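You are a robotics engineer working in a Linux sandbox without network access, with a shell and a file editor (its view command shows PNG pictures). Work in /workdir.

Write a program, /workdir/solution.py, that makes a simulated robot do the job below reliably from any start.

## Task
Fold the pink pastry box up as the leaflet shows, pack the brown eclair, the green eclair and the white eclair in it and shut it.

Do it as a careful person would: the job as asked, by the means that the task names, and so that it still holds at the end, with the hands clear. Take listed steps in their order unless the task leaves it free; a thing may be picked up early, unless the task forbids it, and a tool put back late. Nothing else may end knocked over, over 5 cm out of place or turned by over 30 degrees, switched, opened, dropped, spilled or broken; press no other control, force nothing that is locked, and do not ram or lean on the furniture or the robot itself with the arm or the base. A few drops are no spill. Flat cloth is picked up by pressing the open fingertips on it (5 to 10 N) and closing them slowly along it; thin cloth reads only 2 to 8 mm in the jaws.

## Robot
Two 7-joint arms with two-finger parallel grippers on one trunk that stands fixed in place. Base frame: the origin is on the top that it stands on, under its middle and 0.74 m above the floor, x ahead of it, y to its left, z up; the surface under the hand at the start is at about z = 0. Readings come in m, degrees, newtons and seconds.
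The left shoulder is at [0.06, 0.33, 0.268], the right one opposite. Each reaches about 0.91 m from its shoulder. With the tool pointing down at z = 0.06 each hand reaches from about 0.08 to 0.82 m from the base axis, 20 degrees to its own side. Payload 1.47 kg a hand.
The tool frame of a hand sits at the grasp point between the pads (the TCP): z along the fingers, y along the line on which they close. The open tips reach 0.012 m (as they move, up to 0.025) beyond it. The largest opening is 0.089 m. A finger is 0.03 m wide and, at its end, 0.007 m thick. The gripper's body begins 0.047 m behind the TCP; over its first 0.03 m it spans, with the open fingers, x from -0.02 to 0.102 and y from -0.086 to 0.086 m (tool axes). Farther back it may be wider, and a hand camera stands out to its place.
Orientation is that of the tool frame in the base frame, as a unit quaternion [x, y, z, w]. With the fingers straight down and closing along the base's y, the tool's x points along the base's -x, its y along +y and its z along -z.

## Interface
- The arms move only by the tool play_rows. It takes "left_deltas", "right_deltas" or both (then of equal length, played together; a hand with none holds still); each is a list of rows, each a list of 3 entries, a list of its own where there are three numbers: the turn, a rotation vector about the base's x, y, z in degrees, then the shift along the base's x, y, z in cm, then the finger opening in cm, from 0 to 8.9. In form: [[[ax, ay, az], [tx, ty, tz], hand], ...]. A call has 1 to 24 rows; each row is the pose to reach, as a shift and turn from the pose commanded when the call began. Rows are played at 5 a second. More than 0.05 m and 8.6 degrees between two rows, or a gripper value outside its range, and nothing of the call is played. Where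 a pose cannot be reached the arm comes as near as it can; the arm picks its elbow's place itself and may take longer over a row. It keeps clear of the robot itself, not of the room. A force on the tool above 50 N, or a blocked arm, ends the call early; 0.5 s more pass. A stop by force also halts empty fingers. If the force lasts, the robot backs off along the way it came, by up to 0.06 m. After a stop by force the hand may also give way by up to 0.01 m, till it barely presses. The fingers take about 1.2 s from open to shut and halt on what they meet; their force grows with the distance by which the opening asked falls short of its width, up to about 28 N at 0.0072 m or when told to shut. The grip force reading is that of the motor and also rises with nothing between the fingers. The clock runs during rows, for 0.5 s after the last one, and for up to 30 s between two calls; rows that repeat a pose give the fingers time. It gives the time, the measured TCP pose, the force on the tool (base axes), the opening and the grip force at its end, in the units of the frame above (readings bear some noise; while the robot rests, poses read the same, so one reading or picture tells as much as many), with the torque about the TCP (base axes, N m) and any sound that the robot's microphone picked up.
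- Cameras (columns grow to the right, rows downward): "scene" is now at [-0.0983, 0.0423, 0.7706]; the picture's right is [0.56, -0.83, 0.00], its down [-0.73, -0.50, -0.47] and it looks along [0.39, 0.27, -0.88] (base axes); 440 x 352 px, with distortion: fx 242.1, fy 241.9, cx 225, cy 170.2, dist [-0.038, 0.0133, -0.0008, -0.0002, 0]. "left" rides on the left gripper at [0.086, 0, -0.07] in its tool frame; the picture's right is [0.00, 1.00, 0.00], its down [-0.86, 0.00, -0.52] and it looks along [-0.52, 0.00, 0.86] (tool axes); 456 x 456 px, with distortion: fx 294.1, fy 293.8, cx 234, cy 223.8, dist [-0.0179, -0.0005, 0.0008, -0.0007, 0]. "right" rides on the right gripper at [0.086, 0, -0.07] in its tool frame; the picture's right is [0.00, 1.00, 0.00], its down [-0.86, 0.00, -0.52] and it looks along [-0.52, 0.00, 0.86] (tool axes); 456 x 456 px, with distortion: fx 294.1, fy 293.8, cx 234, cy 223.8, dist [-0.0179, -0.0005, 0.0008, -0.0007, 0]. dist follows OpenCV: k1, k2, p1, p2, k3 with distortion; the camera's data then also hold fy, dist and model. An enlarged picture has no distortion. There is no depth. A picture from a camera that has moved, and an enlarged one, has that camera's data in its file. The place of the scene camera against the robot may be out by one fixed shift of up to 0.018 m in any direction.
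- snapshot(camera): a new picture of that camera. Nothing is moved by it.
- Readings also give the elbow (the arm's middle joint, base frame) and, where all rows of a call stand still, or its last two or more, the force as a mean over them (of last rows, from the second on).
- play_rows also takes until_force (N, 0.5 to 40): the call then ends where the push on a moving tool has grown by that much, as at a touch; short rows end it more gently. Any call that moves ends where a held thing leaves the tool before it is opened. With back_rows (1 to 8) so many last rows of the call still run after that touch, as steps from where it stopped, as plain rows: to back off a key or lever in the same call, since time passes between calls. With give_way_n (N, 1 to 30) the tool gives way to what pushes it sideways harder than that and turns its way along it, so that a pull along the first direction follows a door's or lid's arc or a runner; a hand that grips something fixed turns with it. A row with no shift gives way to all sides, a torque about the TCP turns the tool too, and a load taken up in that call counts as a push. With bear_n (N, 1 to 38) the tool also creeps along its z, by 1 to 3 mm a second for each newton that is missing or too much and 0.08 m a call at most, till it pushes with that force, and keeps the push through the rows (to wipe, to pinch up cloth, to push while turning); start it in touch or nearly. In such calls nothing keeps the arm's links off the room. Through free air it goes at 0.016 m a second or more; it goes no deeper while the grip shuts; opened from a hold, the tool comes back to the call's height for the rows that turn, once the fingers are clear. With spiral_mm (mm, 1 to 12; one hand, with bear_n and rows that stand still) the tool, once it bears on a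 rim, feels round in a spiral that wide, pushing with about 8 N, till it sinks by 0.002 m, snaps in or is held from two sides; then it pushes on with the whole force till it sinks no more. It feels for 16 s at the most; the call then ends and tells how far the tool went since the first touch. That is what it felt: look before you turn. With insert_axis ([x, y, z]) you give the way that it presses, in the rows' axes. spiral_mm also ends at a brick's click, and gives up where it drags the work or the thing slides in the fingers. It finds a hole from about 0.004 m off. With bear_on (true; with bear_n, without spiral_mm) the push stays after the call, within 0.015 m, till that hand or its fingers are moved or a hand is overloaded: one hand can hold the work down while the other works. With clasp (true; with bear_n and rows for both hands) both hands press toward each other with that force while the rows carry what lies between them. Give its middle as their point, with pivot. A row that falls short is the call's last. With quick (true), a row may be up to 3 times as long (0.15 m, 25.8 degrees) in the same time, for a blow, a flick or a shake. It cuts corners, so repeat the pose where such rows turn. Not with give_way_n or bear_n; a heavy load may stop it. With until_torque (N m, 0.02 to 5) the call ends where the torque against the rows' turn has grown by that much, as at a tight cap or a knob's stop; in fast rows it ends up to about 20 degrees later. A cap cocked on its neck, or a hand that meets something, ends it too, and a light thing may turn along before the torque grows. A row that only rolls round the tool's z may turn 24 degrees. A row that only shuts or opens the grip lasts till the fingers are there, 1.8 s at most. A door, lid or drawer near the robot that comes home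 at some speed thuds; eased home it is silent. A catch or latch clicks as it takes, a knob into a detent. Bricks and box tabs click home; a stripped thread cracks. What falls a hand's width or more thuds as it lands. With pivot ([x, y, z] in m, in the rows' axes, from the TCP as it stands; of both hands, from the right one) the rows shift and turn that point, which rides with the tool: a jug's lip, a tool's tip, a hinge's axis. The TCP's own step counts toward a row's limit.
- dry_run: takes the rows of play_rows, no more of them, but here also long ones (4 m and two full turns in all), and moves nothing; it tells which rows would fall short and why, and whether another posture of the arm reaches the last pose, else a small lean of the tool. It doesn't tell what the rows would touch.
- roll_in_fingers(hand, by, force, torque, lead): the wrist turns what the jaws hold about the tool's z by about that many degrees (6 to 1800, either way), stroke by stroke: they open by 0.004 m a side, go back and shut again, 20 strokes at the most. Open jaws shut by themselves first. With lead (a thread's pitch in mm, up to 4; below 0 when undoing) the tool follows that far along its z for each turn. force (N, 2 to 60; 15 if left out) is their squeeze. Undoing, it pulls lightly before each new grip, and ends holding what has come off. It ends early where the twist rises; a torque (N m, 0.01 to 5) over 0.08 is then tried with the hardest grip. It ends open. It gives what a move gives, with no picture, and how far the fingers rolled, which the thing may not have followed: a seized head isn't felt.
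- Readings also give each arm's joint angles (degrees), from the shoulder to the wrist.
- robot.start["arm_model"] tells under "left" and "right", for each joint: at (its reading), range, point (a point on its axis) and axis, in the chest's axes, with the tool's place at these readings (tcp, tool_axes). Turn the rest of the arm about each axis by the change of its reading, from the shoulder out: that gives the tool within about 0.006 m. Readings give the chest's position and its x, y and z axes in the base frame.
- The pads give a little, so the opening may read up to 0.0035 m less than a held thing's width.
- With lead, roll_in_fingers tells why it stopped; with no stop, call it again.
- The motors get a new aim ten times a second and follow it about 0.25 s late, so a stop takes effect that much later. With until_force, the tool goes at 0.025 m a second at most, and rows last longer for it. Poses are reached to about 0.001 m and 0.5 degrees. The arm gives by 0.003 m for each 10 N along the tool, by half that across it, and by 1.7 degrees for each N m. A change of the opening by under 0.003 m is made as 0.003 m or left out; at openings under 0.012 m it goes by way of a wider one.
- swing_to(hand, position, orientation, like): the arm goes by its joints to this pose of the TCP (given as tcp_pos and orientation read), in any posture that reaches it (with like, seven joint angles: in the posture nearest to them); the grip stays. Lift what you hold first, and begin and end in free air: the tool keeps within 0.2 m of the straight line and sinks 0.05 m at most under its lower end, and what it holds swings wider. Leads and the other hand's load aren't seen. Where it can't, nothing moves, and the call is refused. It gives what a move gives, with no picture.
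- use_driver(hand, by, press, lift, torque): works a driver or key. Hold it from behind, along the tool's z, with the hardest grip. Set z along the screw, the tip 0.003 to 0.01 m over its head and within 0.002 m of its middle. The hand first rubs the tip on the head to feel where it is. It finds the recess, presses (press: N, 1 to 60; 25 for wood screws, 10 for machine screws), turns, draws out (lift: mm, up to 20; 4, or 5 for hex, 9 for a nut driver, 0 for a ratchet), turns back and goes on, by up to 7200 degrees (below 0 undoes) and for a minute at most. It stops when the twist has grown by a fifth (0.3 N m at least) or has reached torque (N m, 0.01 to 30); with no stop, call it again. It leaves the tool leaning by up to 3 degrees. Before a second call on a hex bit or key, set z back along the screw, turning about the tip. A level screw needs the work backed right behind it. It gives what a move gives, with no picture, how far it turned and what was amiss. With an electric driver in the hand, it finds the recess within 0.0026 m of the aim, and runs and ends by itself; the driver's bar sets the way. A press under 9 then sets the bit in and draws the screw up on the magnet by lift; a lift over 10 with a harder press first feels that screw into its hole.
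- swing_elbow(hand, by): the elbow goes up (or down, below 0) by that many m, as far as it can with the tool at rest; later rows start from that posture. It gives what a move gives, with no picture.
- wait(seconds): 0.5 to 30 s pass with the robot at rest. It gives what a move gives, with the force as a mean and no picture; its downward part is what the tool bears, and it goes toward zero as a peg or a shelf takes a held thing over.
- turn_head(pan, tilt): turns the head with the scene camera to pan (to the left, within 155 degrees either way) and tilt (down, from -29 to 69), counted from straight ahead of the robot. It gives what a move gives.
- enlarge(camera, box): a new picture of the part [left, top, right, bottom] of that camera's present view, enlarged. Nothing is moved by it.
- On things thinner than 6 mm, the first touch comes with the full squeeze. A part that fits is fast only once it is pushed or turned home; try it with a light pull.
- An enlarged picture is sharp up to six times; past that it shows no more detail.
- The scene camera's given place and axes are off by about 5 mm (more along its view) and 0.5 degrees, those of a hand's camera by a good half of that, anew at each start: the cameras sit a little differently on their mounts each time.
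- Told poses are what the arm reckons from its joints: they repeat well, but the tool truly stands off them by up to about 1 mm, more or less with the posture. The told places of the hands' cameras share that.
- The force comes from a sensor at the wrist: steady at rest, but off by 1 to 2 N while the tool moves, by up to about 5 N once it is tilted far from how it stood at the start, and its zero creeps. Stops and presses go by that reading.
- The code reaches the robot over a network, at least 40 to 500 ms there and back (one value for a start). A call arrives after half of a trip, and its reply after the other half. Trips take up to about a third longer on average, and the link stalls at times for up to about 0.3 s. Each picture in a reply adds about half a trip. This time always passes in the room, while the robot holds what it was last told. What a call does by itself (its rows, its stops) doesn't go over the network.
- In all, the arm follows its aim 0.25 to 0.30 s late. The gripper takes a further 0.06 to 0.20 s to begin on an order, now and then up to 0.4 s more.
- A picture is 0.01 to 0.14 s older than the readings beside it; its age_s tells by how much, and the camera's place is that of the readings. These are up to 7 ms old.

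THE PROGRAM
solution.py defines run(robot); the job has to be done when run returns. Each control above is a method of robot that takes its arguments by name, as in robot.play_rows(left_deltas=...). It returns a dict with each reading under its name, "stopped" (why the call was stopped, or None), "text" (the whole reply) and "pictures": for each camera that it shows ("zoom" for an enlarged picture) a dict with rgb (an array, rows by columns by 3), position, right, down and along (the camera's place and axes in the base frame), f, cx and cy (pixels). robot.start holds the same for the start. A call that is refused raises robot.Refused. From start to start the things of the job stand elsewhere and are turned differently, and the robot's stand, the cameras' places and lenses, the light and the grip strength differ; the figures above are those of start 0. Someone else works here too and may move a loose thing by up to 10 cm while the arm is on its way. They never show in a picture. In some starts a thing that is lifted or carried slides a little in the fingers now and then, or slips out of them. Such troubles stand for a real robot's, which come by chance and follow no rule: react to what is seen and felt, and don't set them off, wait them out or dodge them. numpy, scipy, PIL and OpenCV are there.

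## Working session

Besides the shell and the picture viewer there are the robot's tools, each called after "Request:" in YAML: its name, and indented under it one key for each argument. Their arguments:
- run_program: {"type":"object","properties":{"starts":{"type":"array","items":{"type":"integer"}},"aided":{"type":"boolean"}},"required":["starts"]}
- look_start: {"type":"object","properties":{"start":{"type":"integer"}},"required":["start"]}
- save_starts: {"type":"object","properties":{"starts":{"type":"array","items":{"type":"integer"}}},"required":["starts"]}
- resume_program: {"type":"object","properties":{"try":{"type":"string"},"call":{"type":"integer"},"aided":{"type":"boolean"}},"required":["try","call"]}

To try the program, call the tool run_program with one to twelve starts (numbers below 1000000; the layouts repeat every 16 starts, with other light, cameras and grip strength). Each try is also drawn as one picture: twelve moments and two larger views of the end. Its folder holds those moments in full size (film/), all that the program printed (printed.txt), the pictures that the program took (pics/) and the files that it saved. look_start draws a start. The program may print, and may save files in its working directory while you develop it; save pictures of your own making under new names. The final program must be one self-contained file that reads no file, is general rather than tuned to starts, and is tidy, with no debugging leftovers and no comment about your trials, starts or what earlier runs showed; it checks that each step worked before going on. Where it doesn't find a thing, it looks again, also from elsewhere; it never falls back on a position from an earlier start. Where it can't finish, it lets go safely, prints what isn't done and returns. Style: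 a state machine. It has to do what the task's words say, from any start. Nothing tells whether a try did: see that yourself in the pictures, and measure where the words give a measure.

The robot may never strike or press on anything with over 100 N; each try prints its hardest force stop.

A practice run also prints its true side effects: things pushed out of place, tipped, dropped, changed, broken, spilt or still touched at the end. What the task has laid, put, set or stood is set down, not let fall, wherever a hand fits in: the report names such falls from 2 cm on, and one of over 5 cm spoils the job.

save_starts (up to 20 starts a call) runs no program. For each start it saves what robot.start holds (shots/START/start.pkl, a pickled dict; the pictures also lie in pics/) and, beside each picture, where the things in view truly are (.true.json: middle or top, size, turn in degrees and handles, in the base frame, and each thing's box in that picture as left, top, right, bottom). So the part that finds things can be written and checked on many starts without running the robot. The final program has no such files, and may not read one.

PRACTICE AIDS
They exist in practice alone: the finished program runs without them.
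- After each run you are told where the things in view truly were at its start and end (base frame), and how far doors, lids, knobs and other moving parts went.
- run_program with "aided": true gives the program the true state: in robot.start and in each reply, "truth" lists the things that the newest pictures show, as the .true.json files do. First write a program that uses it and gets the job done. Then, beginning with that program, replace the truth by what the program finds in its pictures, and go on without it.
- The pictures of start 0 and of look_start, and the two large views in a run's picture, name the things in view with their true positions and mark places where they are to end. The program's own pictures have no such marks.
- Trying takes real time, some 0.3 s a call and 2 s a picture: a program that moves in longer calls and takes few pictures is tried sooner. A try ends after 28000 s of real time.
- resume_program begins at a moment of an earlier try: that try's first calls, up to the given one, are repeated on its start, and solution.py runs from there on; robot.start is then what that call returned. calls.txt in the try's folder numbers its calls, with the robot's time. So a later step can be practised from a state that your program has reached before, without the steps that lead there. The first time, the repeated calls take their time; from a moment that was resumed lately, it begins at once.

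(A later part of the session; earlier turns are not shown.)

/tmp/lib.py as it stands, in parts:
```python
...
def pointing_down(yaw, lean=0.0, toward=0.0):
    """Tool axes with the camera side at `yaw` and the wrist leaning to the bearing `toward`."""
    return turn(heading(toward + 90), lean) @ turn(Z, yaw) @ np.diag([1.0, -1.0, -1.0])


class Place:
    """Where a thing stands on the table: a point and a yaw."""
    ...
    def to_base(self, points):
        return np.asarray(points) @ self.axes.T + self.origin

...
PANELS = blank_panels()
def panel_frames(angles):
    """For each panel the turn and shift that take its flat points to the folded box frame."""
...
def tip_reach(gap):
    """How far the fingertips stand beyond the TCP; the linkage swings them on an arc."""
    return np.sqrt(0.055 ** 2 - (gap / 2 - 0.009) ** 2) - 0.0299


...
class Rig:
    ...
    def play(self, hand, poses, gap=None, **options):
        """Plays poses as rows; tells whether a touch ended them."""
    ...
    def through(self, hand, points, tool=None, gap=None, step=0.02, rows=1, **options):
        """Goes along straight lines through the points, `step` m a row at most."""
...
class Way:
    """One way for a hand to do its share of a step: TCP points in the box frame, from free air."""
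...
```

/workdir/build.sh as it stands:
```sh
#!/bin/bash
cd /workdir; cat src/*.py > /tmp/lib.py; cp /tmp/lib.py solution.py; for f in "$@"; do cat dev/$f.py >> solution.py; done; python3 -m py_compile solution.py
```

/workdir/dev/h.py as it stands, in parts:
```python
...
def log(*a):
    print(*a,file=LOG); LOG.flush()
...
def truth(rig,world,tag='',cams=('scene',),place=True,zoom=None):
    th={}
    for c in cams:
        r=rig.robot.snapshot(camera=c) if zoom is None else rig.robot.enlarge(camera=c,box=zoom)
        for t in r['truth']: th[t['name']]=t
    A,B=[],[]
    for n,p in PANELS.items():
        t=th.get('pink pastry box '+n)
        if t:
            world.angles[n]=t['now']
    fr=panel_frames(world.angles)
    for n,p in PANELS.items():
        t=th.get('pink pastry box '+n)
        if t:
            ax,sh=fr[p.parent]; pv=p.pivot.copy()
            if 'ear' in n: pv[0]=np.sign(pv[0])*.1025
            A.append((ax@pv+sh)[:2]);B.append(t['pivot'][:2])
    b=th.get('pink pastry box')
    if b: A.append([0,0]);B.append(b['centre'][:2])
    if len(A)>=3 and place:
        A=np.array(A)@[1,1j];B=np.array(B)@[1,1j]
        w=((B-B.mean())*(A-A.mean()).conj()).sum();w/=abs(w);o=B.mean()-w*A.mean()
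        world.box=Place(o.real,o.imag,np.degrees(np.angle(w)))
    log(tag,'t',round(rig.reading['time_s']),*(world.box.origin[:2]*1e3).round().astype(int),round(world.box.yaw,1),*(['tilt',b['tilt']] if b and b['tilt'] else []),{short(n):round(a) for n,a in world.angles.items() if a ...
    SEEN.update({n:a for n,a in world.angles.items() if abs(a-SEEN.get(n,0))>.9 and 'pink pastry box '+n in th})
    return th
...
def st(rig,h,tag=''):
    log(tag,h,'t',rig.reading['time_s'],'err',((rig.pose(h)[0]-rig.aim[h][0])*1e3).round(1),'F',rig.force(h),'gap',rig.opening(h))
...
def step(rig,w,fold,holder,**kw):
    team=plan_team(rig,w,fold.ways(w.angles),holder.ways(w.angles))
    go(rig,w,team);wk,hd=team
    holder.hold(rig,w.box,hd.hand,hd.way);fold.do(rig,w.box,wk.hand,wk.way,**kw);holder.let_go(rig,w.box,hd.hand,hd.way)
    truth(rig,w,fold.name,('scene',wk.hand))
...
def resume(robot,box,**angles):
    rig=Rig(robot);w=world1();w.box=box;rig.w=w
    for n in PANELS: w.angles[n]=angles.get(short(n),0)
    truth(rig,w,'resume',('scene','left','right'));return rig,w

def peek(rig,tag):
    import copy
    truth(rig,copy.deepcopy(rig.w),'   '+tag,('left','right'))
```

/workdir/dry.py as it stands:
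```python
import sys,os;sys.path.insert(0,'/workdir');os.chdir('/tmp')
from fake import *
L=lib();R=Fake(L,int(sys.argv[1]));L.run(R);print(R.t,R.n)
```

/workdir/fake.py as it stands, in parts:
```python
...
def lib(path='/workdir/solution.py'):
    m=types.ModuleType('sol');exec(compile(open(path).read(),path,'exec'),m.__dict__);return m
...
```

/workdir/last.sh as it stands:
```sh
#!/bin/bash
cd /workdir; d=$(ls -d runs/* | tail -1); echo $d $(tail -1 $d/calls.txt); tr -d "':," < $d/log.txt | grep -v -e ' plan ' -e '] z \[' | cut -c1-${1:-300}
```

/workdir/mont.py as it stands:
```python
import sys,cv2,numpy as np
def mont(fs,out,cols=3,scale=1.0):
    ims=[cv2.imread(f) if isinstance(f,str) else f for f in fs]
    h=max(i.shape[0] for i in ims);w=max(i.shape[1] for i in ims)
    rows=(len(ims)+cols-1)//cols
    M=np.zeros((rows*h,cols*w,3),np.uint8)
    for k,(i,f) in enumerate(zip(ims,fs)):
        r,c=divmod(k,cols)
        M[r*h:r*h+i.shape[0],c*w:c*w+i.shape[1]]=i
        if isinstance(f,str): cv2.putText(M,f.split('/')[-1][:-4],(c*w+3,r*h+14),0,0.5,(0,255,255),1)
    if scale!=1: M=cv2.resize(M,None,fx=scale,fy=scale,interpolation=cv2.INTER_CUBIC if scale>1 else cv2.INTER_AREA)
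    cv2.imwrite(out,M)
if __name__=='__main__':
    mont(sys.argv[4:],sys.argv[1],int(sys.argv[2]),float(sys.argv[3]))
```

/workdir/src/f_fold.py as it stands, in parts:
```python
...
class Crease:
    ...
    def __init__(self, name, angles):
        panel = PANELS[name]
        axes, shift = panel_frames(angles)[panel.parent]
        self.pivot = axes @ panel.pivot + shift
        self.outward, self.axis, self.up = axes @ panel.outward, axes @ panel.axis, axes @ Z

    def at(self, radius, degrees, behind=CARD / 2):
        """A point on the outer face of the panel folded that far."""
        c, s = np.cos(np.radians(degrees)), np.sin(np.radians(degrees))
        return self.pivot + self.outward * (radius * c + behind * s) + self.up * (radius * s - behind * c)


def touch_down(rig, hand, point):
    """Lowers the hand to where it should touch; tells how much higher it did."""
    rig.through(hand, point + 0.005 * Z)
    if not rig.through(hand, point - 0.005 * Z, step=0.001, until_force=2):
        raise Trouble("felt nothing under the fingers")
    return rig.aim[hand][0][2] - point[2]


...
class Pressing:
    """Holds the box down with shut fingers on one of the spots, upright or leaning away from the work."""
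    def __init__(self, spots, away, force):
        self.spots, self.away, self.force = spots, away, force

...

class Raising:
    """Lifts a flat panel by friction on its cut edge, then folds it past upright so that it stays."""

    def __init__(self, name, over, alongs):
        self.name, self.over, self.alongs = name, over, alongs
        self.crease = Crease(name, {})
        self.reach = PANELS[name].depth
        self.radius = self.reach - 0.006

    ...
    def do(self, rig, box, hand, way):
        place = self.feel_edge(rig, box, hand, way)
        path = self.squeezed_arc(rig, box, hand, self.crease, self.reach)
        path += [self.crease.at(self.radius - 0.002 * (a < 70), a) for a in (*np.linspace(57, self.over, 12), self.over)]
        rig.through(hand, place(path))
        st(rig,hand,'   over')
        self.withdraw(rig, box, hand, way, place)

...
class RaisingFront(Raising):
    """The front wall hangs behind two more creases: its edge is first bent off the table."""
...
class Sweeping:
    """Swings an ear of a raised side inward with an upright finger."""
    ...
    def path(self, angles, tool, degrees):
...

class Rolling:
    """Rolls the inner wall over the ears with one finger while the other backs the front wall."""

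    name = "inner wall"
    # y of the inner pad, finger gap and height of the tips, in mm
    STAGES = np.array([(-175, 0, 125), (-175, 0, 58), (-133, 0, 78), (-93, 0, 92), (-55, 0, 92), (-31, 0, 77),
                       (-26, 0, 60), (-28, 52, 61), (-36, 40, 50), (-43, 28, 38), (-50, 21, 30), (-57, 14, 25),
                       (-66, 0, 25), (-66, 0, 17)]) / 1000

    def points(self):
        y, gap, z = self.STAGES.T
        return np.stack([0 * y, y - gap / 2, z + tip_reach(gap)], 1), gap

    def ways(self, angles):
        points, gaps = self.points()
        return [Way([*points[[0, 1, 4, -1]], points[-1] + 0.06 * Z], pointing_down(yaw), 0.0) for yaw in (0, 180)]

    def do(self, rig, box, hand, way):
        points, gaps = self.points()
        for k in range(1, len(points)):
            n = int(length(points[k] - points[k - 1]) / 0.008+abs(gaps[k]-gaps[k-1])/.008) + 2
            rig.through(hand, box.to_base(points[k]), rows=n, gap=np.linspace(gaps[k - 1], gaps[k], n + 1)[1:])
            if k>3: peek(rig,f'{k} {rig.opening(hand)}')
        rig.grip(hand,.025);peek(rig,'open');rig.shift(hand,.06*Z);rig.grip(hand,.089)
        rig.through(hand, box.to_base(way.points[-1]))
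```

Request:
resume_program:
  try: "028_start1"
  call: 117
  aided: true

```text
start 1: the program ran to its end; ended at 254 s after 29 calls; force stops 1, the hardest at 50 N; side effects: sus box is still touched; sus box inner is still touched; picture: runs/032_start1/film.png
truly, at the start (base frame, m): pink pastry box middle [0.204, -0.129, 0.002], turned -20.0 degrees; eclair middle [0.161, -0.476, 0.017], turned -180.0 degrees; pink pastry box inside top [0.205, -0.128, 0.003], turned -20.0 degrees; eclair middle [0.095, -0.48, 0.017], turned -177.0 degrees; eclair middle [0.029, -0.484, 0.017], turned -174.0 degrees; pink pastry box right back ear middle [0.332, -0.075, 0.002], turned to 0.0 degrees (shut 90.0, open 0.0); pink pastry box right lid wing middle [0.354, 0.016, 0.002], turned to 0.0 degrees (shut 90.0, open 0.0); pink pastry box right side middle [0.301, -0.164, 0.002], turned to -0.0 degrees (shut 90.0, open 0.0); pink pastry box lid middle [0.267, 0.044, 0.002], turned to 0.0 degrees (shut 90.0, open 0.0); pink pastry box back wall middle [0.236, -0.04, 0.002], turned to -0.0 degrees (shut 90.0, open 0.0); pink pastry box lid flap middle [0.296, 0.124, 0.002], turned to 0.0 degrees (shut 90.0, open 0.0); pink pastry box right front ear middle [0.268, -0.253, 0.002], turned to -0.0 degrees (shut 90.0, open 0.0); eclair tray middle [0.095, -0.48, 0.005], turned -177.0 degrees; pink pastry box left lid wing middle [0.182, 0.078, 0.002], turned to 0.0 degrees (shut 90.0, open 0.0); pink pastry box front wall middle [0.172, -0.219, 0.002], turned to -0.0 degrees (shut 90.0, open 0.0); pink pastry box left back ear middle [0.14, -0.006, 0.002], turned to 0.0 degrees (shut 90.0, open 0.0)
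truly, at the end (base frame, m): pink pastry box middle [0.271, -0.018, 0.002], turned 1.0 degrees; pink pastry box inside top [0.271, -0.017, 0.003], turned 1.0 degrees; eclair middle [0.029, -0.484, 0.017], turned -174.0 degrees; pink pastry box inner wall middle [0.271, -0.05, 0.061], turned to 56.1 degrees (shut 90.0, open 0.0); pink pastry box wall top middle [0.272, -0.076, 0.055], turned to 15.5 degrees (shut 90.0, open 0.0); pink pastry box back wall middle [0.269, 0.076, 0.002], turned to 0.1 degrees (shut 90.0, open 0.0); pink pastry box left back ear middle [0.209, 0.055, 0.035], turned to 72.0 degrees (shut 90.0, open 0.0); pink pastry box front wall middle [0.272, -0.082, 0.027], turned to 101.0 degrees (shut 90.0, open 0.0); pink pastry box right back ear middle [0.329, 0.055, 0.035], turned to 77.2 degrees (shut 90.0, open 0.0); pink pastry box right front ear middle [0.337, -0.063, 0.033], turned to 132.0 degrees (shut 90.0, open 0.0); pink pastry box left front ear middle [0.206, -0.065, 0.033], turned to 133.2 degrees (shut 90.0, open 0.0); pink pastry box left side middle [0.185, -0.02, 0.026], turned to 69.6 degrees (shut 90.0, open 0.0); pink pastry box right side middle [0.356, -0.016, 0.025], turned to 69.1 degrees (shut 90.0, open 0.0); pink pastry box lid middle [0.267, 0.166, 0.002], turned to -0.1 degrees (shut 90.0, open 0.0); pink pastry box left lid wing middle [0.176, 0.167, 0.002], turned to 0.0 degrees (shut 90.0, open 0.0); pink pastry box right lid wing middle [0.358, 0.171, 0.002], turned to 0.0 degrees (shut 90.0, open 0.0)
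truly, parts that move: pink pastry box right back ear turns from 90 (shut) to 0 (open) degrees: 0 at the start, 0 to 77.2 on the way, 77.2 at the end; pink pastry box right lid wing turns from 90 (shut) to 0 (open) degrees: 0 at the start, 0 to 0 on the way, 0 at the end; pink pastry box right side turns from 90 (shut) to 0 (open) degrees: -0 at the start, -0 to 69.1 on the way, 69.1 at the end; pink pastry box lid turns from 90 (shut) to 0 (open) degrees: 0 at the start, -0.1 to 0 on the way, -0.1 at the end; pink pastry box back wall turns from 90 (shut) to 0 (open) degrees: -0 at the start, -0 to 0.2 on the way, 0.1 at the end; pink pastry box lid flap turns from 90 (shut) to 0 (open) degrees: 0 at the start, 0 to 0 on the way, 0 at the end; pink pastry box right front ear turns from 90 (shut) to 0 (open) degrees: -0 at the start, -0 to 135.2 on the way, 132 at the end; pink pastry box left lid wing turns from 90 (shut) to 0 (open) degrees: 0 at the start, 0 to 0 on the way, 0 at the end
```

```bash
cd /workdir && ./last.sh; d=$(ls -d runs/* | tail -1); f=($(ls $d/pics/*right.png)); python3 mont.py view/m.png 4 0.6 ${f[3]} ${f[4]} ${f[5]} ${f[7]} ${f[8]} ${f[9]} ${f[11]} ${f[-1]}
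```

```text
runs/032_start1 146 253.9 s play_rows
resume t 216 271 -18 1.2 {fw 42 wt 2 iw 18 ls 66 lfe 76 lbe 72 rs 64 rfe 75 rbe 77} FL 1 0 0 FR 0 0 0
   4 0.0 t 241 271 -18 1.2 {fw 91 wt 7 iw 26 lfe 96 rfe 96} FL 1 2 19 FR -1 -1 0
   5 0.0 t 243 271 -18 1.2 {fw 100 wt 14 iw 36 ls 64 lfe 117 rfe 117} FL 1 2 19 FR 0 -2 2
   6 0.0 t 245 271 -18 1.2 {fw 102 wt 16 iw 50 ls 68 lfe 130 rs 67 rfe 132} FL 1 2 18 FR -1 -1 15
   7 0.0528 t 249 271 -18 1.2 {iw 52 lfe 131} FL 1 2 19 FR -1 2 8
   8 0.0423 t 252 271 -18 1.2 {iw 55 ls 69 lfe 134 rs 68 rfe 135} FL 1 1 18 FR -2 8 25
  NOTE stops so far  1 the hardest at 50 N
TROUBLE stopped in row 4 (right hand) the force on the tool passed its limit at 50 N (the readings are from after the stop); the commanded pose is now the measured one [main898 step882 do798 through368 play344]
```

View /workdir/view/m.png

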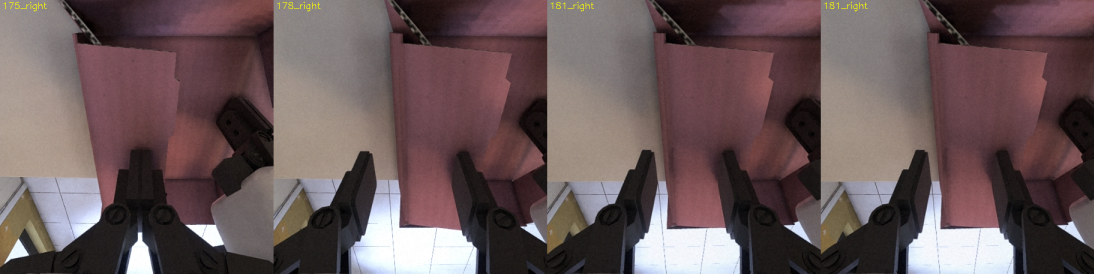

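```bash
cd /workdir && for r in 019 024 025; do sed -n '/^def run/,$p' runs/${r}_start1/solution.py | cut -c1-220; done
```

```text
def run(robot):
    rig=Rig(robot);w=world1();robot.turn_head(pan=0,tilt=62)
    rig.swing('right',np.array([0,-15,0,119,0,76,91.]))
    step(rig,w,Raising('right side',.051,.008,139,(-.045,0,.045)),[(-.055,-.04),(-.055,.05)],180)
    w.angles['right side']=72
    carry(rig,w,'right side',Place(.275,-.02,0));truth(rig,w,'carried')
    step(rig,w,Raising('left side',.051,.008,139,(-.045,0,.045)),[(.03,-.04),(.03,.05)],0)
    if w.angles['left side']<1: w.angles['left side']=72
    for n in ('left front ear','right front ear','left back ear','right back ear'):
        front='front' in n
        step(rig,w,Sweeping(n),[(0,.2 if front else -.15)],90 if front else -90,10,angles=dict(w.angles))
def run(robot):
    rig,w=resume(robot,Place(.273,-.02,0),rs=69)
    step(rig,w,Raising('left side',141,(-.045,0,.045)),[(.02,-.04),(.02,.05)],0,34)
    if w.angles['left side']<50 and 'truth' in robot.start: return
    for n in ('left front ear','right front ear','left back ear','right back ear'):
        front='front' in n
        step(rig,w,Sweeping(n,135),[(0,.2 if front else -.15)],90 if front else -90,10,angles=dict(w.angles))
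    step(rig,w,RaisingFront(),[(-.03,.02),(.03,.02)],90,34)
def run(robot):
    rig,w=resume(robot,Place(.273,-.02,0),rs=69)
    step(rig,w,Raising('left side',141,(-.045,0,.045)),[(.02,-.04),(.02,.05)],0,34)
    if w.angles['left side']<50 and 'truth' in robot.start: return
    for n in ('left front ear','right front ear','left back ear','right back ear'):
        front='front' in n
        step(rig,w,Sweeping(n,135),[(0,.2 if front else -.15)],90 if front else -90,10,angles=dict(w.angles))
    step(rig,w,RaisingFront(),[(-.03,.02),(.03,.02)],90,34)
```

```bash
cd /workdir && python3 - <<'E'
s=open('src/f_fold.py').read()
s=s.replace('''        rig.through(hand, place(path))
        st(rig,hand,'   over')
''','''        if self.press:
            give = box.axes.T @ rig.give(hand) @ box.axes
            push = give @ (self.crease.at(0, self.over, 0) - self.crease.at(0, self.over, self.press))
            path += [path[-1] + push * share for share in (0.4, 0.8, 1, 1)]
        rig.through(hand, place(path))
        peek(rig,'over')
''').replace('''    def __init__(self, name, over, alongs):
        self.name, self.over, self.alongs = name, over, alongs''','''    def __init__(self, name, over, alongs, press=0):
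        self.name, self.over, self.alongs, self.press = name, over, alongs, press''').replace("self.radius - 0.002 * (a < 70), a)","self.radius - 0.002 * (a < 70 or a > 125), a)")
open('src/f_fold.py','w').write(s)
E
cat > dev/t3.py <<'E'
def main(robot):
    rig,w=resume(robot,Place(.273,-.02,0),rs=69)
    step(rig,w,Raising('left side',157,(-.045,0,.045),22),Pressing([(.04,-.04),(.04,.05)],0,34))
    step(rig,w,Raising('right side',157,(-.045,0,.045),22),Pressing([(-.04,-.04),(-.04,.05)],180,34))
    if 'truth' not in robot.start: w.angles['left side']=w.angles['right side']=85
    for n in ('left front ear','right front ear','left back ear','right back ear'):
        front='front' in n
        step(rig,w,Sweeping(n,135),Pressing([(0,.2 if front else -.15)],90 if front else -90,12),angles=dict(w.angles))
        if 'truth' not in robot.start: w.angles[n]=75
    step(rig,w,RaisingFront(),Pressing([(-.03,.02),(.03,.02)],90,34))
    step(rig,w,Rolling(),Pressing([(0,.045),(0,.06)],90,20))
E
sed -i 's/        raise Trouble("felt nothing under the fingers")/        return 0/' src/f_fold.py
./build.sh h t3 && python3 dry.py 1; grep TROU /tmp/log.txt
```

```text
206.99525430323126 161
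```

Request:
resume_program:
  try: "019_start1"
  call: 33
  aided: true

```text
start 1: the program ran to its end; ended at 297 s after 134 calls; force stops 1, the hardest at 52 N; side effects: sus box is still touched; sus box inner is still touched; picture: runs/033_start1/film.png
truly, at the start (base frame, m): pink pastry box middle [0.204, -0.129, 0.002], turned -20.0 degrees; eclair middle [0.161, -0.476, 0.017], turned -180.0 degrees; pink pastry box inside top [0.205, -0.128, 0.003], turned -20.0 degrees; eclair middle [0.095, -0.48, 0.017], turned -177.0 degrees; eclair middle [0.029, -0.484, 0.017], turned -174.0 degrees; pink pastry box right back ear middle [0.332, -0.075, 0.002], turned to 0.0 degrees (shut 90.0, open 0.0); pink pastry box right lid wing middle [0.354, 0.016, 0.002], turned to 0.0 degrees (shut 90.0, open 0.0); pink pastry box right side middle [0.301, -0.164, 0.002], turned to -0.0 degrees (shut 90.0, open 0.0); pink pastry box lid middle [0.267, 0.044, 0.002], turned to 0.0 degrees (shut 90.0, open 0.0); pink pastry box back wall middle [0.236, -0.04, 0.002], turned to -0.0 degrees (shut 90.0, open 0.0); pink pastry box lid flap middle [0.296, 0.124, 0.002], turned to 0.0 degrees (shut 90.0, open 0.0); pink pastry box right front ear middle [0.268, -0.253, 0.002], turned to -0.0 degrees (shut 90.0, open 0.0); eclair tray middle [0.095, -0.48, 0.005], turned -177.0 degrees; pink pastry box left lid wing middle [0.182, 0.078, 0.002], turned to 0.0 degrees (shut 90.0, open 0.0); pink pastry box front wall middle [0.172, -0.219, 0.002], turned to -0.0 degrees (shut 90.0, open 0.0); pink pastry box left back ear middle [0.14, -0.006, 0.002], turned to 0.0 degrees (shut 90.0, open 0.0)
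truly, at the end (base frame, m): pink pastry box middle [0.274, -0.018, 0.002], turned 2.0 degrees; pink pastry box inside top [0.274, -0.016, 0.003], turned 2.0 degrees; eclair middle [0.029, -0.484, 0.017], turned -174.0 degrees; pink pastry box inner wall middle [0.275, -0.054, 0.06], turned to 57.4 degrees (shut 90.0, open 0.0); pink pastry box wall top middle [0.275, -0.081, 0.056], turned to 23.6 degrees (shut 90.0, open 0.0); pink pastry box back wall middle [0.271, 0.077, 0.002], turned to 0.1 degrees (shut 90.0, open 0.0); pink pastry box left back ear middle [0.216, 0.057, 0.032], turned to 69.2 degrees (shut 90.0, open 0.0); pink pastry box front wall middle [0.276, -0.085, 0.027], turned to 94.6 degrees (shut 90.0, open 0.0); pink pastry box right back ear middle [0.328, 0.06, 0.032], turned to 67.7 degrees (shut 90.0, open 0.0); pink pastry box right front ear middle [0.331, -0.071, 0.032], turned to 111.9 degrees (shut 90.0, open 0.0); pink pastry box left front ear middle [0.219, -0.074, 0.032], turned to 112.6 degrees (shut 90.0, open 0.0); pink pastry box left side middle [0.192, -0.02, 0.027], turned to 77.0 degrees (shut 90.0, open 0.0); pink pastry box right side middle [0.356, -0.016, 0.027], turned to 77.2 degrees (shut 90.0, open 0.0); pink pastry box lid middle [0.269, 0.167, 0.002], turned to -0.1 degrees (shut 90.0, open 0.0); pink pastry box left lid wing middle [0.178, 0.167, 0.002], turned to 0.0 degrees (shut 90.0, open 0.0); pink pastry box right lid wing middle [0.36, 0.172, 0.002], turned to 0.0 degrees (shut 90.0, open 0.0)
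truly, parts that move: pink pastry box right back ear turns from 90 (shut) to 0 (open) degrees: 0 at the start, -78.2 to 69.2 on the way, 67.7 at the end; pink pastry box right lid wing turns from 90 (shut) to 0 (open) degrees: 0 at the start, 0 to 0.1 on the way, 0 at the end; pink pastry box right side turns from 90 (shut) to 0 (open) degrees: -0 at the start, -0 to 161 on the way, 77.2 at the end; pink pastry box lid turns from 90 (shut) to 0 (open) degrees: 0 at the start, -0.3 to 0.1 on the way, -0.1 at the end; pink pastry box back wall turns from 90 (shut) to 0 (open) degrees: -0 at the start, -0.1 to 0.4 on the way, 0.1 at the end; pink pastry box lid flap turns from 90 (shut) to 0 (open) degrees: 0 at the start, 0 to 0.1 on the way, 0.1 at the end; pink pastry box right front ear turns from 90 (shut) to 0 (open) degrees: -0 at the start, -78.2 to 118.6 on the way, 111.9 at the end; pink pastry box left lid wing turns from 90 (shut) to 0 (open) degrees: 0 at the start, 0 to 0 on the way, 0 at the end
```

```bash
cd /workdir && ./last.sh; d=$(ls -d runs/* | tail -1); f=($(ls $d/pics/*right.png)); python3 mont.py view/m.png 4 0.6 ${f[@]: -8}
```

```text
runs/033_start1 167 296.6 s play_rows
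resume t 61 273 -20 -0.4 {rs 69 rfe -1 rbe -1} FL 0 0 0 FR 0 0 0
   edge error [-0.6582  0.0042 -0.2586]
   over t 95 275 -19 1.7 {ls 159 lfe -71 lbe -71} FL 8 -1 30 FR -4 5 10
left side t 101 275 -19 1.8 {ls 85 lfe -35 lbe -34} FL 0 0 0 FR 0 0 0
   edge error [-0.  -0.  -0.2]
   over t 135 275 -19 1.6 {rs 161 rfe -78 rbe -78} FL -3 -3 32 FR 12 4 16
right side t 141 275 -19 1.6 {rs 88 rfe -39 rbe -39} FL 0 -1 0 FR 0 0 0
left front ear t 164 276 -19 2.0 {ls 82 lfe 68} FL 1 0 0 FR 0 0 0
right front ear t 184 274 -18 1.8 {rs 84 rfe 67} FL 1 0 0 FR 0 0 0
left back ear t 202 275 -18 1.6 {lbe 69} FL 0 0 -1 FR 0 0 0
right back ear t 222 275 -18 1.6 {rs 81 rbe 69} FL 0 0 -1 FR 0 0 0
   edge error [ 0.0985 -3.5698 -0.1586]
   bent t 250 275 -18 1.5 {wt 5 iw 7 rbe 68} FL 1 1 32 FR 0 0 0
   over t 254 274 -18 1.5 {fw 86 wt 17 iw 18 ls 72 lfe 88 rs 72 rfe 88} FL 2 1 32 FR 0 -1 2
front wall t 261 274 -18 1.4 {fw 42 wt 8 iw 9 lfe 69 rfe 69} FL 0 0 0 FR 0 0 0
   4 0.0 t 284 274 -18 1.4 {fw 92 wt 14 iw 15 ls 72 lfe 97 rfe 97} FL 1 0 18 FR 0 -2 0
   5 0.0 t 286 274 -18 1.4 {fw 96 wt 30 iw 24 lfe 111 rs 72 rfe 111} FL 1 0 18 FR 0 -2 2
   6 0.0 t 288 274 -18 1.4 {wt 28 iw 43 ls 74 lfe 118 rs 74 rfe 117} FL 1 0 18 FR -4 -4 17
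   7 0.0525 t 292 274 -18 1.4 {iw 47 ls 75 rs 75} FL 2 0 18 FR -2 1 7
   8 0.042 t 294 274 -18 1.4 {wt 24 iw 55 ls 76 lfe 119 rs 76 rfe 119} FL 1 0 18 FR -3 7 26
  NOTE stops so far  1 the hardest at 52 N
TROUBLE stopped in row 4 (right hand) the force on the tool passed its limit at 52 N (the readings are from after the stop); the commanded pose is now the measured one [main910 step886 do802 through368 play344]
```

View /workdir/view/m.png

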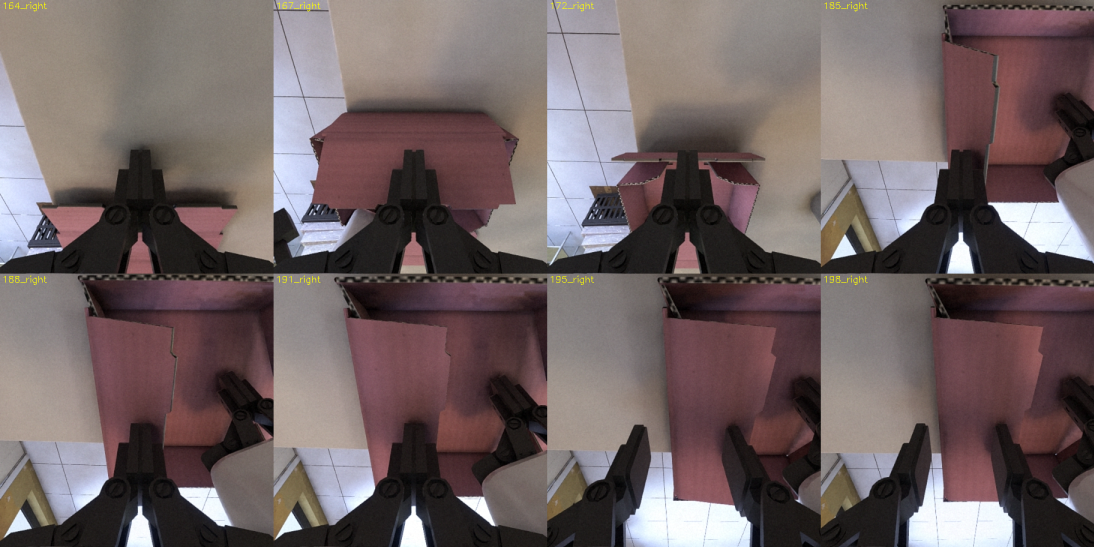

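```bash
cd /workdir
python3 - <<'E'
s=open('src/f_fold.py').read()
s=s.replace('''class Rolling:''','''def inner_wall_point(front, curl, radius=0.049, lift=0.0):
    """A point on the middle line of the inner wall, `lift` off its outer face."""
    axes, shift = panel_frames({"front wall": front, "wall top": curl / 4, "inner wall": curl * 3 / 4})["inner wall"]
    return axes @ (PANELS["inner wall"].pivot - radius * Y - lift * Z) + shift


class Curling:
    """Bends the inner wall toward the ears by its free edge, while the front wall stays low."""

    name = "inner wall"
    STAGES = [(42, 20), (50, 27), (55, 40), (56, 55), (56, 70), (56, 85), (57, 97), (58, 107)]

    def ways(self, angles):
        ways = []
        for yaw in (60, 90, 120, 240, 270, 300):
            tool = pointing_down(yaw, 25, -90)
            path = np.array([inner_wall_point(*stage) for stage in self.STAGES]) - tool[:, 2] * tip_reach(0)
            points = [path[0] - 0.035 * tool[:, 2], *path[[0, 3, -1]], path[2] - 0.035 * tool[:, 2]]
            ways.append(Way(points, tool, 0.0, 0.3 * (yaw % 90 > 0), path=path))
        return ways

    def do(self, rig, box, hand, way):
        for k,p in enumerate(way.path):
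            rig.through(hand, box.to_base(p), step=0.006)
            if k%2: peek(rig,k)
        rig.through(hand, box.to_base([*way.path[:2:-1], way.points[-1]]))


class Rolling:''')
a=s.index("    STAGES = np.array([(-175");b=s.index("    def points(self)")
s=s[:a]+'''    STAGES = np.array([(-140, 0, 125), (-140, 0, 72), (-105, 0, 78), (-80, 0, 79), (-60, 0, 74), (-48, 0, 67),
                       (-44, 0, 60), (-43, 52, 61), (-45, 40, 50), (-48, 28, 38), (-51, 21, 30), (-57, 14, 25),
                       (-66, 0, 25), (-66, 0, 17)]) / 1000

'''+s[b:]
s=s.replace("if k>3: peek","if k>2: peek")
open('src/f_fold.py','w').write(s)
E
cp dev/t3.py dev/t6.py; cat > dev/t3.py <<'E'
def main(robot):
    rig,w=resume(robot,Place(.273,-.02,0),rs=65,ls=65,lfe=75,rfe=75,lbe=75,rbe=75,fw=42,iw=18)
    step(rig,w,Curling(),Pressing([(0,.03),(0,.045)],90,20))
    step(rig,w,Rolling(),Pressing([(0,.045),(0,.06)],90,20))
E
./build.sh h t3 && python3 dry.py 1; grep TROU /tmp/log.txt
```

```text
Traceback (most recent call last):
  File "/workdir/dry.py", line 3, in <module>
    L=lib();R=Fake(L,int(sys.argv[1]));L.run(R);print(R.t,R.n)
                                       ~~~~~^^^
  File "/workdir/solution.py", line 917, in run
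    try: main(robot)
         ~~~~^^^^^^^
  File "/workdir/solution.py", line 930, in main
    step(rig,w,Curling(),Pressing([(0,.03),(0,.045)],90,20))
    ~~~~^^^^^^^^^^^^^^^^^^^^^^^^^^^^^^^^^^^^^^^^^^^^^^^^^^^^
  File "/workdir/solution.py", line 914, in step
    holder.hold(rig,w.box,hd.hand,hd.way);fold.do(rig,w.box,wk.hand,wk.way,**kw);holder.let_go(rig,w.box,hd.hand,hd.way)
                                          ~~~~~~~^^^^^^^^^^^^^^^^^^^^^^^^^^^^^^^
  File "/workdir/solution.py", line 805, in do
    if k%2: peek(rig,k)
            ~~~~^^^^^^^
  File "/workdir/solution.py", line 927, in peek
    truth(rig,copy.deepcopy(rig.w),'   '+tag,('left','right'))
                                   ~~~~~^~~~
TypeError: can only concatenate str (not "int") to str
```

```bash
cd /workdir && sed -i "s/'   '+tag/'   '+str(tag)/" dev/h.py && sed -i 's/(-44, 0, 60), (-43, 52, 61), (-45, 40, 50), (-48, 28, 38), (-51, 21, 30)/(-45, 0, 60), (-45, 44, 61), (-45, 36, 50), (-48, 26, 38), (-52, 19, 30)/' src/f_fold.py && ./build.sh h t3 && python3 dry.py 1; grep TROU /tmp/log.txt
```

```text
72.18537609211096 86
```

Request:
resume_program:
  try: "028_start1"
  call: 117
  aided: true

```text
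start 1: the program ran to its end; ended at 283 s after 58 calls; force stops 1, the hardest at 56 N; side effects: sus box is still touched; sus box roll is still touched; sus box inner is still touched; picture: runs/034_start1/film.png
truly, at the start (base frame, m): pink pastry box middle [0.204, -0.129, 0.002], turned -20.0 degrees; eclair middle [0.161, -0.476, 0.017], turned -180.0 degrees; pink pastry box inside top [0.205, -0.128, 0.003], turned -20.0 degrees; eclair middle [0.095, -0.48, 0.017], turned -177.0 degrees; eclair middle [0.029, -0.484, 0.017], turned -174.0 degrees; pink pastry box right back ear middle [0.332, -0.075, 0.002], turned to 0.0 degrees (shut 90.0, open 0.0); pink pastry box right lid wing middle [0.354, 0.016, 0.002], turned to 0.0 degrees (shut 90.0, open 0.0); pink pastry box right side middle [0.301, -0.164, 0.002], turned to -0.0 degrees (shut 90.0, open 0.0); pink pastry box lid middle [0.267, 0.044, 0.002], turned to 0.0 degrees (shut 90.0, open 0.0); pink pastry box back wall middle [0.236, -0.04, 0.002], turned to -0.0 degrees (shut 90.0, open 0.0); pink pastry box lid flap middle [0.296, 0.124, 0.002], turned to 0.0 degrees (shut 90.0, open 0.0); pink pastry box right front ear middle [0.268, -0.253, 0.002], turned to -0.0 degrees (shut 90.0, open 0.0); eclair tray middle [0.095, -0.48, 0.005], turned -177.0 degrees; pink pastry box left lid wing middle [0.182, 0.078, 0.002], turned to 0.0 degrees (shut 90.0, open 0.0); pink pastry box front wall middle [0.172, -0.219, 0.002], turned to -0.0 degrees (shut 90.0, open 0.0); pink pastry box left back ear middle [0.14, -0.006, 0.002], turned to 0.0 degrees (shut 90.0, open 0.0)
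truly, at the end (base frame, m): pink pastry box middle [0.27, -0.014, 0.002], turned 2.0 degrees; pink pastry box inside top [0.27, -0.012, 0.003], turned 2.0 degrees; eclair middle [0.029, -0.484, 0.017], turned -174.0 degrees; pink pastry box wall top middle [0.272, -0.076, 0.056], turned to 11.9 degrees (shut 90.0, open 0.0); pink pastry box inner wall middle [0.271, -0.05, 0.058], turned to 73.9 degrees (shut 90.0, open 0.0); pink pastry box back wall middle [0.267, 0.081, 0.002], turned to 0.0 degrees (shut 90.0, open 0.0); pink pastry box left back ear middle [0.212, 0.059, 0.032], turned to 71.9 degrees (shut 90.0, open 0.0); pink pastry box front wall middle [0.272, -0.08, 0.027], turned to 96.7 degrees (shut 90.0, open 0.0); pink pastry box right back ear middle [0.323, 0.06, 0.033], turned to 77.1 degrees (shut 90.0, open 0.0); pink pastry box right front ear middle [0.332, -0.059, 0.031], turned to 130.1 degrees (shut 90.0, open 0.0); pink pastry box left front ear middle [0.211, -0.063, 0.031], turned to 129.3 degrees (shut 90.0, open 0.0); pink pastry box left side middle [0.188, -0.016, 0.027], turned to 77.2 degrees (shut 90.0, open 0.0); pink pastry box right side middle [0.352, -0.011, 0.027], turned to 77.3 degrees (shut 90.0, open 0.0); pink pastry box lid middle [0.264, 0.17, 0.002], turned to -0.0 degrees (shut 90.0, open 0.0); pink pastry box left lid wing middle [0.173, 0.171, 0.002], turned to 0.0 degrees (shut 90.0, open 0.0); pink pastry box right lid wing middle [0.355, 0.176, 0.002], turned to 0.0 degrees (shut 90.0, open 0.0)
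truly, parts that move: pink pastry box right back ear turns from 90 (shut) to 0 (open) degrees: 0 at the start, 0 to 77.2 on the way, 77.1 at the end; pink pastry box right lid wing turns from 90 (shut) to 0 (open) degrees: 0 at the start, 0 to 0 on the way, 0 at the end; pink pastry box right side turns from 90 (shut) to 0 (open) degrees: -0 at the start, -0 to 77.4 on the way, 77.3 at the end; pink pastry box lid turns from 90 (shut) to 0 (open) degrees: 0 at the start, -0.1 to 0 on the way, -0 at the end; pink pastry box back wall turns from 90 (shut) to 0 (open) degrees: -0 at the start, -0 to 0.1 on the way, 0 at the end; pink pastry box lid flap turns from 90 (shut) to 0 (open) degrees: 0 at the start, 0 to 0 on the way, 0 at the end; pink pastry box right front ear turns from 90 (shut) to 0 (open) degrees: -0 at the start, -0 to 133.3 on the way, 130.1 at the end; pink pastry box left lid wing turns from 90 (shut) to 0 (open) degrees: 0 at the start, 0 to 0 on the way, 0 at the end
```

```bash
cd /workdir && ./last.sh
```

```text
runs/034_start1 175 282.6 s play_rows
resume t 216 271 -18 1.2 {fw 42 wt 2 iw 18 ls 66 lfe 76 lbe 72 rs 64 rfe 75 rbe 77} FL 1 0 0 FR 0 0 0
   1 t 232 271 -18 1.2 {} FL 1 2 18 FR 0 0 0
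   3 t 236 271 -18 1.3 {} FL 1 2 18 FR 0 0 0
   5 t 239 270 -18 1.3 {} FL 1 1 18 FR 0 0 0
   7 t 242 270 -18 1.3 {} FL 1 1 18 FR 0 0 0
inner wall t 248 270 -18 1.3 {} FL 0 -1 -1 FR 0 0 1
   3 0.0 t 267 270 -18 1.2 {fw 54 wt 11 iw 66} FL 1 -1 19 FR 0 -1 2
   4 0.0 t 269 270 -18 1.3 {fw 68 iw 71 lfe 81 rs 65 rfe 83} FL 1 -1 19 FR 0 -1 3
   5 0.0 t 271 270 -18 1.3 {fw 79 lfe 98 rfe 99} FL 1 -1 19 FR -1 1 10
   6 0.0 t 273 270 -18 1.3 {fw 84 ls 68 lfe 107 rs 67 rfe 108} FL 1 -1 19 FR -2 4 17
   7 0.0448 t 276 270 -18 1.3 {fw 86 iw 74 ls 69 lfe 110 rs 68 rfe 111} FL 1 -1 19 FR -1 4 12
   8 0.0385 t 278 270 -18 1.3 {fw 92 wt 10 ls 73 lfe 121 rs 72 rfe 123} FL 1 -1 19 FR -3 10 25
   9 0.0315 t 281 270 -18 1.3 {fw 97 iw 76 ls 78 lfe 131 rs 77 rfe 133} FL 1 -1 18 FR -5 14 42
  NOTE stops so far  1 the hardest at 56 N
TROUBLE stopped in row 3 (right hand) the force on the tool passed its limit at 56 N (the readings are from after the stop); the commanded pose is now the measured one [main931 step914 do830 through368 play344]
```

```bash
cd /workdir
python3 - <<'E'
s=open('src/f_fold.py').read()
s=s.replace('''class Raising:''','''class Squaring:
    """Presses both back ears down with open fingers, which draws the sides upright."""

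    # finger gap and height of the tips, in mm
    STAGES = np.array([(88, 80), (88, 70), (88, 61), (75, 55), (62, 50), (54, 46), (54, 44), (54, 44)]) / 1000

    def ways(self, angles):
        ways = []
        for yaw, lean in itertools.product((90, 270), (0, 10, 20)):
            tool = pointing_down(yaw, lean, 90)
            path = np.array([[0, 0.079, z] - tool[:, 2] * tip_reach(gap) for gap, z in self.STAGES])
            ways.append(Way(path[[0, -1]], tool, self.STAGES[0, 0], lean / 50, path=path))
        return ways

    def hold(self, rig, box, hand, way):
        rig.play(hand, [(point, box.axes @ way.tool) for point in box.to_base(way.path)], self.STAGES[:, 0])
        peek(rig,'squared')

    def let_go(self, rig, box, hand, way):
        rig.through(hand, box.to_base(way.points[0]), step=0.008)


class Raising:''',1)
open('src/f_fold.py','w').write(s)
s=open('dev/h.py').read()
s=s.replace("log(tag,'t',round(rig.reading['time_s'])","log(tag,'t',round(rig.reading['time_s'],1)")
open('dev/h.py','w').write(s)
E
cat > dev/t3.py <<'E'
def main(robot):
    rig,w=resume(robot,Place(.27,-.018,1.3),rs=65,ls=65,lfe=75,rfe=75,lbe=75,rbe=75,fw=42,iw=52,wt=8)
    step(rig,w,Rolling(),Squaring())
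E
./build.sh h t3 && python3 dry.py 1; grep TROU /tmp/log.txt; awk '$2>246 && $2<250' runs/034_start1/calls.txt
```

```text
42.722500000000046 58
143 246.5 s play_rows
144 248.1 s play_rows
145 248.3 s snapshot
146 248.7 s snapshot
```

Request:
resume_program:
  try: "034_start1"
  call: 144
  aided: true

```text
start 1: the program ran to its end; ended at 302 s after 55 calls; force stops 0; side effects: none; picture: runs/035_start1/film.png
truly, at the start (base frame, m): pink pastry box middle [0.204, -0.129, 0.002], turned -20.0 degrees; eclair middle [0.161, -0.476, 0.017], turned -180.0 degrees; pink pastry box inside top [0.205, -0.128, 0.003], turned -20.0 degrees; eclair middle [0.095, -0.48, 0.017], turned -177.0 degrees; eclair middle [0.029, -0.484, 0.017], turned -174.0 degrees; pink pastry box right back ear middle [0.332, -0.075, 0.002], turned to 0.0 degrees (shut 90.0, open 0.0); pink pastry box right lid wing middle [0.354, 0.016, 0.002], turned to 0.0 degrees (shut 90.0, open 0.0); pink pastry box right side middle [0.301, -0.164, 0.002], turned to -0.0 degrees (shut 90.0, open 0.0); pink pastry box lid middle [0.267, 0.044, 0.002], turned to 0.0 degrees (shut 90.0, open 0.0); pink pastry box back wall middle [0.236, -0.04, 0.002], turned to -0.0 degrees (shut 90.0, open 0.0); pink pastry box lid flap middle [0.296, 0.124, 0.002], turned to 0.0 degrees (shut 90.0, open 0.0); pink pastry box right front ear middle [0.268, -0.253, 0.002], turned to -0.0 degrees (shut 90.0, open 0.0); eclair tray middle [0.095, -0.48, 0.005], turned -177.0 degrees; pink pastry box left lid wing middle [0.182, 0.078, 0.002], turned to 0.0 degrees (shut 90.0, open 0.0); pink pastry box front wall middle [0.172, -0.219, 0.002], turned to -0.0 degrees (shut 90.0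, open 0.0); pink pastry box left back ear middle [0.14, -0.006, 0.002], turned to 0.0 degrees (shut 90.0, open 0.0)
truly, at the end (base frame, m): pink pastry box middle [0.27, -0.018, 0.002], turned 1.0 degrees; pink pastry box inside top [0.27, -0.016, 0.003], turned 1.0 degrees; eclair middle [0.029, -0.484, 0.017], turned -174.0 degrees; pink pastry box inner wall middle [0.273, -0.151, 0.053], turned to 16.3 degrees (shut 90.0, open 0.0); pink pastry box left back ear middle [0.209, 0.055, 0.035], turned to 72.1 degrees (shut 90.0, open 0.0); pink pastry box right back ear middle [0.328, 0.055, 0.035], turned to 77.1 degrees (shut 90.0, open 0.0); pink pastry box wall top middle [0.273, -0.133, 0.032], turned to 1.6 degrees (shut 90.0, open 0.0); pink pastry box left front ear middle [0.213, -0.092, 0.035], turned to 76.0 degrees (shut 90.0, open 0.0); pink pastry box right front ear middle [0.331, -0.09, 0.035], turned to 75.1 degrees (shut 90.0, open 0.0); pink pastry box front wall middle [0.272, -0.109, 0.016], turned to 33.5 degrees (shut 90.0, open 0.0); pink pastry box back wall middle [0.268, 0.077, 0.002], turned to 0.0 degrees (shut 90.0, open 0.0); pink pastry box left side middle [0.185, -0.02, 0.026], turned to 70.2 degrees (shut 90.0, open 0.0); pink pastry box right side middle [0.356, -0.016, 0.026], turned to 69.5 degrees (shut 90.0, open 0.0); pink pastry box lid middle [0.266, 0.166, 0.002], turned to -0.0 degrees (shut 90.0, open 0.0); pink pastry box left lid wing middle [0.175, 0.167, 0.002], turned to 0.0 degrees (shut 90.0, open 0.0); pink pastry box right lid wing middle [0.357, 0.171, 0.002], turned to 0.0 degrees (shut 90.0, open 0.0)
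truly, parts that move: pink pastry box right back ear turns from 90 (shut) to 0 (open) degrees: 0 at the start, 0 to 77.6 on the way, 77.1 at the end; pink pastry box right lid wing turns from 90 (shut) to 0 (open) degrees: 0 at the start, 0 to 0 on the way, 0 at the end; pink pastry box right side turns from 90 (shut) to 0 (open) degrees: -0 at the start, -0 to 86.7 on the way, 69.5 at the end; pink pastry box lid turns from 90 (shut) to 0 (open) degrees: 0 at the start, -0.1 to 0 on the way, -0 at the end; pink pastry box back wall turns from 90 (shut) to 0 (open) degrees: -0 at the start, -0 to 0.1 on the way, 0 at the end; pink pastry box lid flap turns from 90 (shut) to 0 (open) degrees: 0 at the start, 0 to 0 on the way, 0 at the end; pink pastry box right front ear turns from 90 (shut) to 0 (open) degrees: -0 at the start, -0 to 81.3 on the way, 75.1 at the end; pink pastry box left lid wing turns from 90 (shut) to 0 (open) degrees: 0 at the start, 0 to 0 on the way, 0 at the end
```

```bash
cd /workdir && ./last.sh
```

```text
runs/035_start1 199 301.9 s snapshot
resume t 248.1 270 -18 1.3 {fw 42 wt 2 iw 18 ls 66 lfe 76 lbe 72 rs 64 rfe 75 rbe 77} FL 0 -1 -1 FR 0 0 1
   squared t 262.4 270 -18 1.3 {fw 36 ls 88 lfe 84 rs 87 rfe 81} FL -1 0 4 FR 0 0 0
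   3 0.0 t 269.2 270 -18 1.3 {fw 34 iw 16} FL -1 0 3 FR 0 0 0
   4 0.0 t 271.4 270 -18 1.3 {} FL -1 0 3 FR 0 0 0
   5 0.0 t 273.5 270 -18 1.3 {} FL -1 0 3 FR 0 0 0
   6 0.0 t 275.3 270 -18 1.3 {} FL -1 0 3 FR 0 0 0
   7 0.0444 t 278.7 270 -18 1.3 {} FL -1 0 3 FR 0 0 0
   8 0.0374 t 281.0 270 -18 1.3 {} FL -1 0 3 FR 0 0 0
   9 0.0255 t 283.2 270 -18 1.3 {} FL -1 0 3 FR 0 0 0
   10 0.0178 t 285.8 270 -18 1.3 {} FL 0 0 3 FR 0 0 0
   11 0.014 t 287.8 270 -18 1.3 {} FL -1 0 3 FR 0 0 0
   12 0.0 t 290.5 270 -18 1.3 {} FL -1 0 3 FR 0 0 0
   13 0.0 t 292.5 270 -18 1.3 {} FL -1 0 3 FR 0 0 0
   open t 294.8 270 -18 1.3 {} FL -1 0 3 FR 0 0 0
inner wall t 301.3 270 -18 1.3 {ls 70 lfe 76 rs 70 rfe 75} FL -1 0 -1 FR 0 0 0
```

```bash
cd /workdir && cat > /tmp/a.py <<'E'
import sys,os;sys.path.insert(0,'/workdir');os.chdir('/tmp')
from fake import *
L=lib()
print([ (L.inner_wall_point(*s)[1:]*1e3).round() for s in L.Curling.STAGES]); w=L.Curling().ways({})[1];print(w.tool,w.points)
E
python3 /tmp/a.py; grep -e 'z \[' runs/034_start1/log.txt;  d=runs/034_start1; f=($(ls $d/pics/*right.png)); g=($(ls $d/pics/*left.png)); python3 mont.py view/m.png 4 0.6 ${f[1]} ${f[2]} ${f[4]} ${g[2]}
```

```text
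[array([-135.,   85.]), array([-117.,   95.]), array([-98.,  99.]), array([-83.,  97.]), array([-71.,  91.]), array([-62.,  82.]), array([-54.,  74.]), array([-50.,  65.])]
[[ 0.      1.      0.    ]
 [ 0.9063 -0.      0.4226]
 [ 0.4226 -0.     -0.9063]] [[ 0.     -0.1605  0.1385]
 [ 0.     -0.1457  0.1068]
 [ 0.     -0.0932  0.119 ]
 [ 0.     -0.0602  0.0873]
 [ 0.     -0.1226  0.1531]]
   right [-78.  48. 116. 149. 146. -43. -28.] z [ 0.    0.42 -0.91] x [-0.   -0.91 -0.42] 0.24 1.2
   left [-45.  36. 101. 145. -46.  53. -44.] z [ 0.  0. -1.] x [-0.71 -0.71  0.  ] 0.18 1.2
   right [ -47.   30.  105.  137.  144.  -57. -100.] z [ 0.  0. -1.] x [1. 0. 0.] 0.25 1.2
   left [-56.  42.  96. 144. -29.  51. -84.] z [-0.3  -0.17 -0.94] x [-0.81 -0.47  0.34] 0.35 1.2
```

View /workdir/view/m.png

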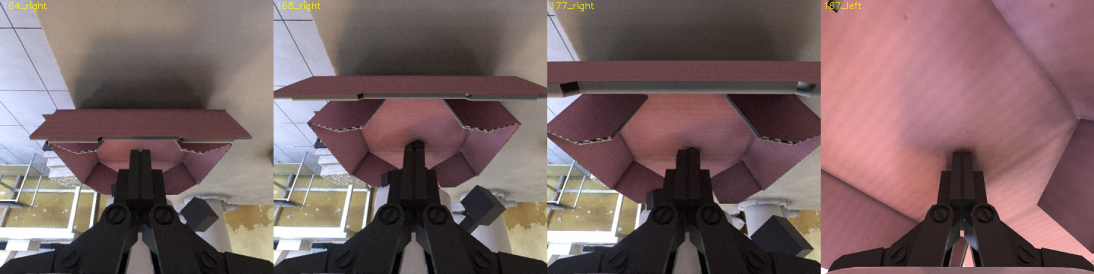

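```bash
cd /workdir && python3 - <<'E'
s=open('src/f_fold.py').read()
a=s.index("    STAGES = np.array([(-140");b=s.index("    def points(self)")
s=s[:a]+'''    STAGES = np.array([(-180, 0, 115), (-180, 0, 62), (-140, 0, 69), (-105, 0, 77), (-80, 0, 79), (-58, 0, 75), (-44, 0, 68),
                       (-40, 0, 60), (-40, 44, 61), (-41, 38, 50), (-45, 28, 38), (-51, 20, 30), (-57, 14, 25),
                       (-66, 0, 25), (-66, 0, 17)]) / 1000

'''+s[b:]
s=s.replace("if k>2: peek","if k>1: peek")
open('src/f_fold.py','w').write(s)
E
./build.sh h t3 && python3 dry.py 1; grep TROU /tmp/log.txt
```

```text
49.68802951495182 66
```

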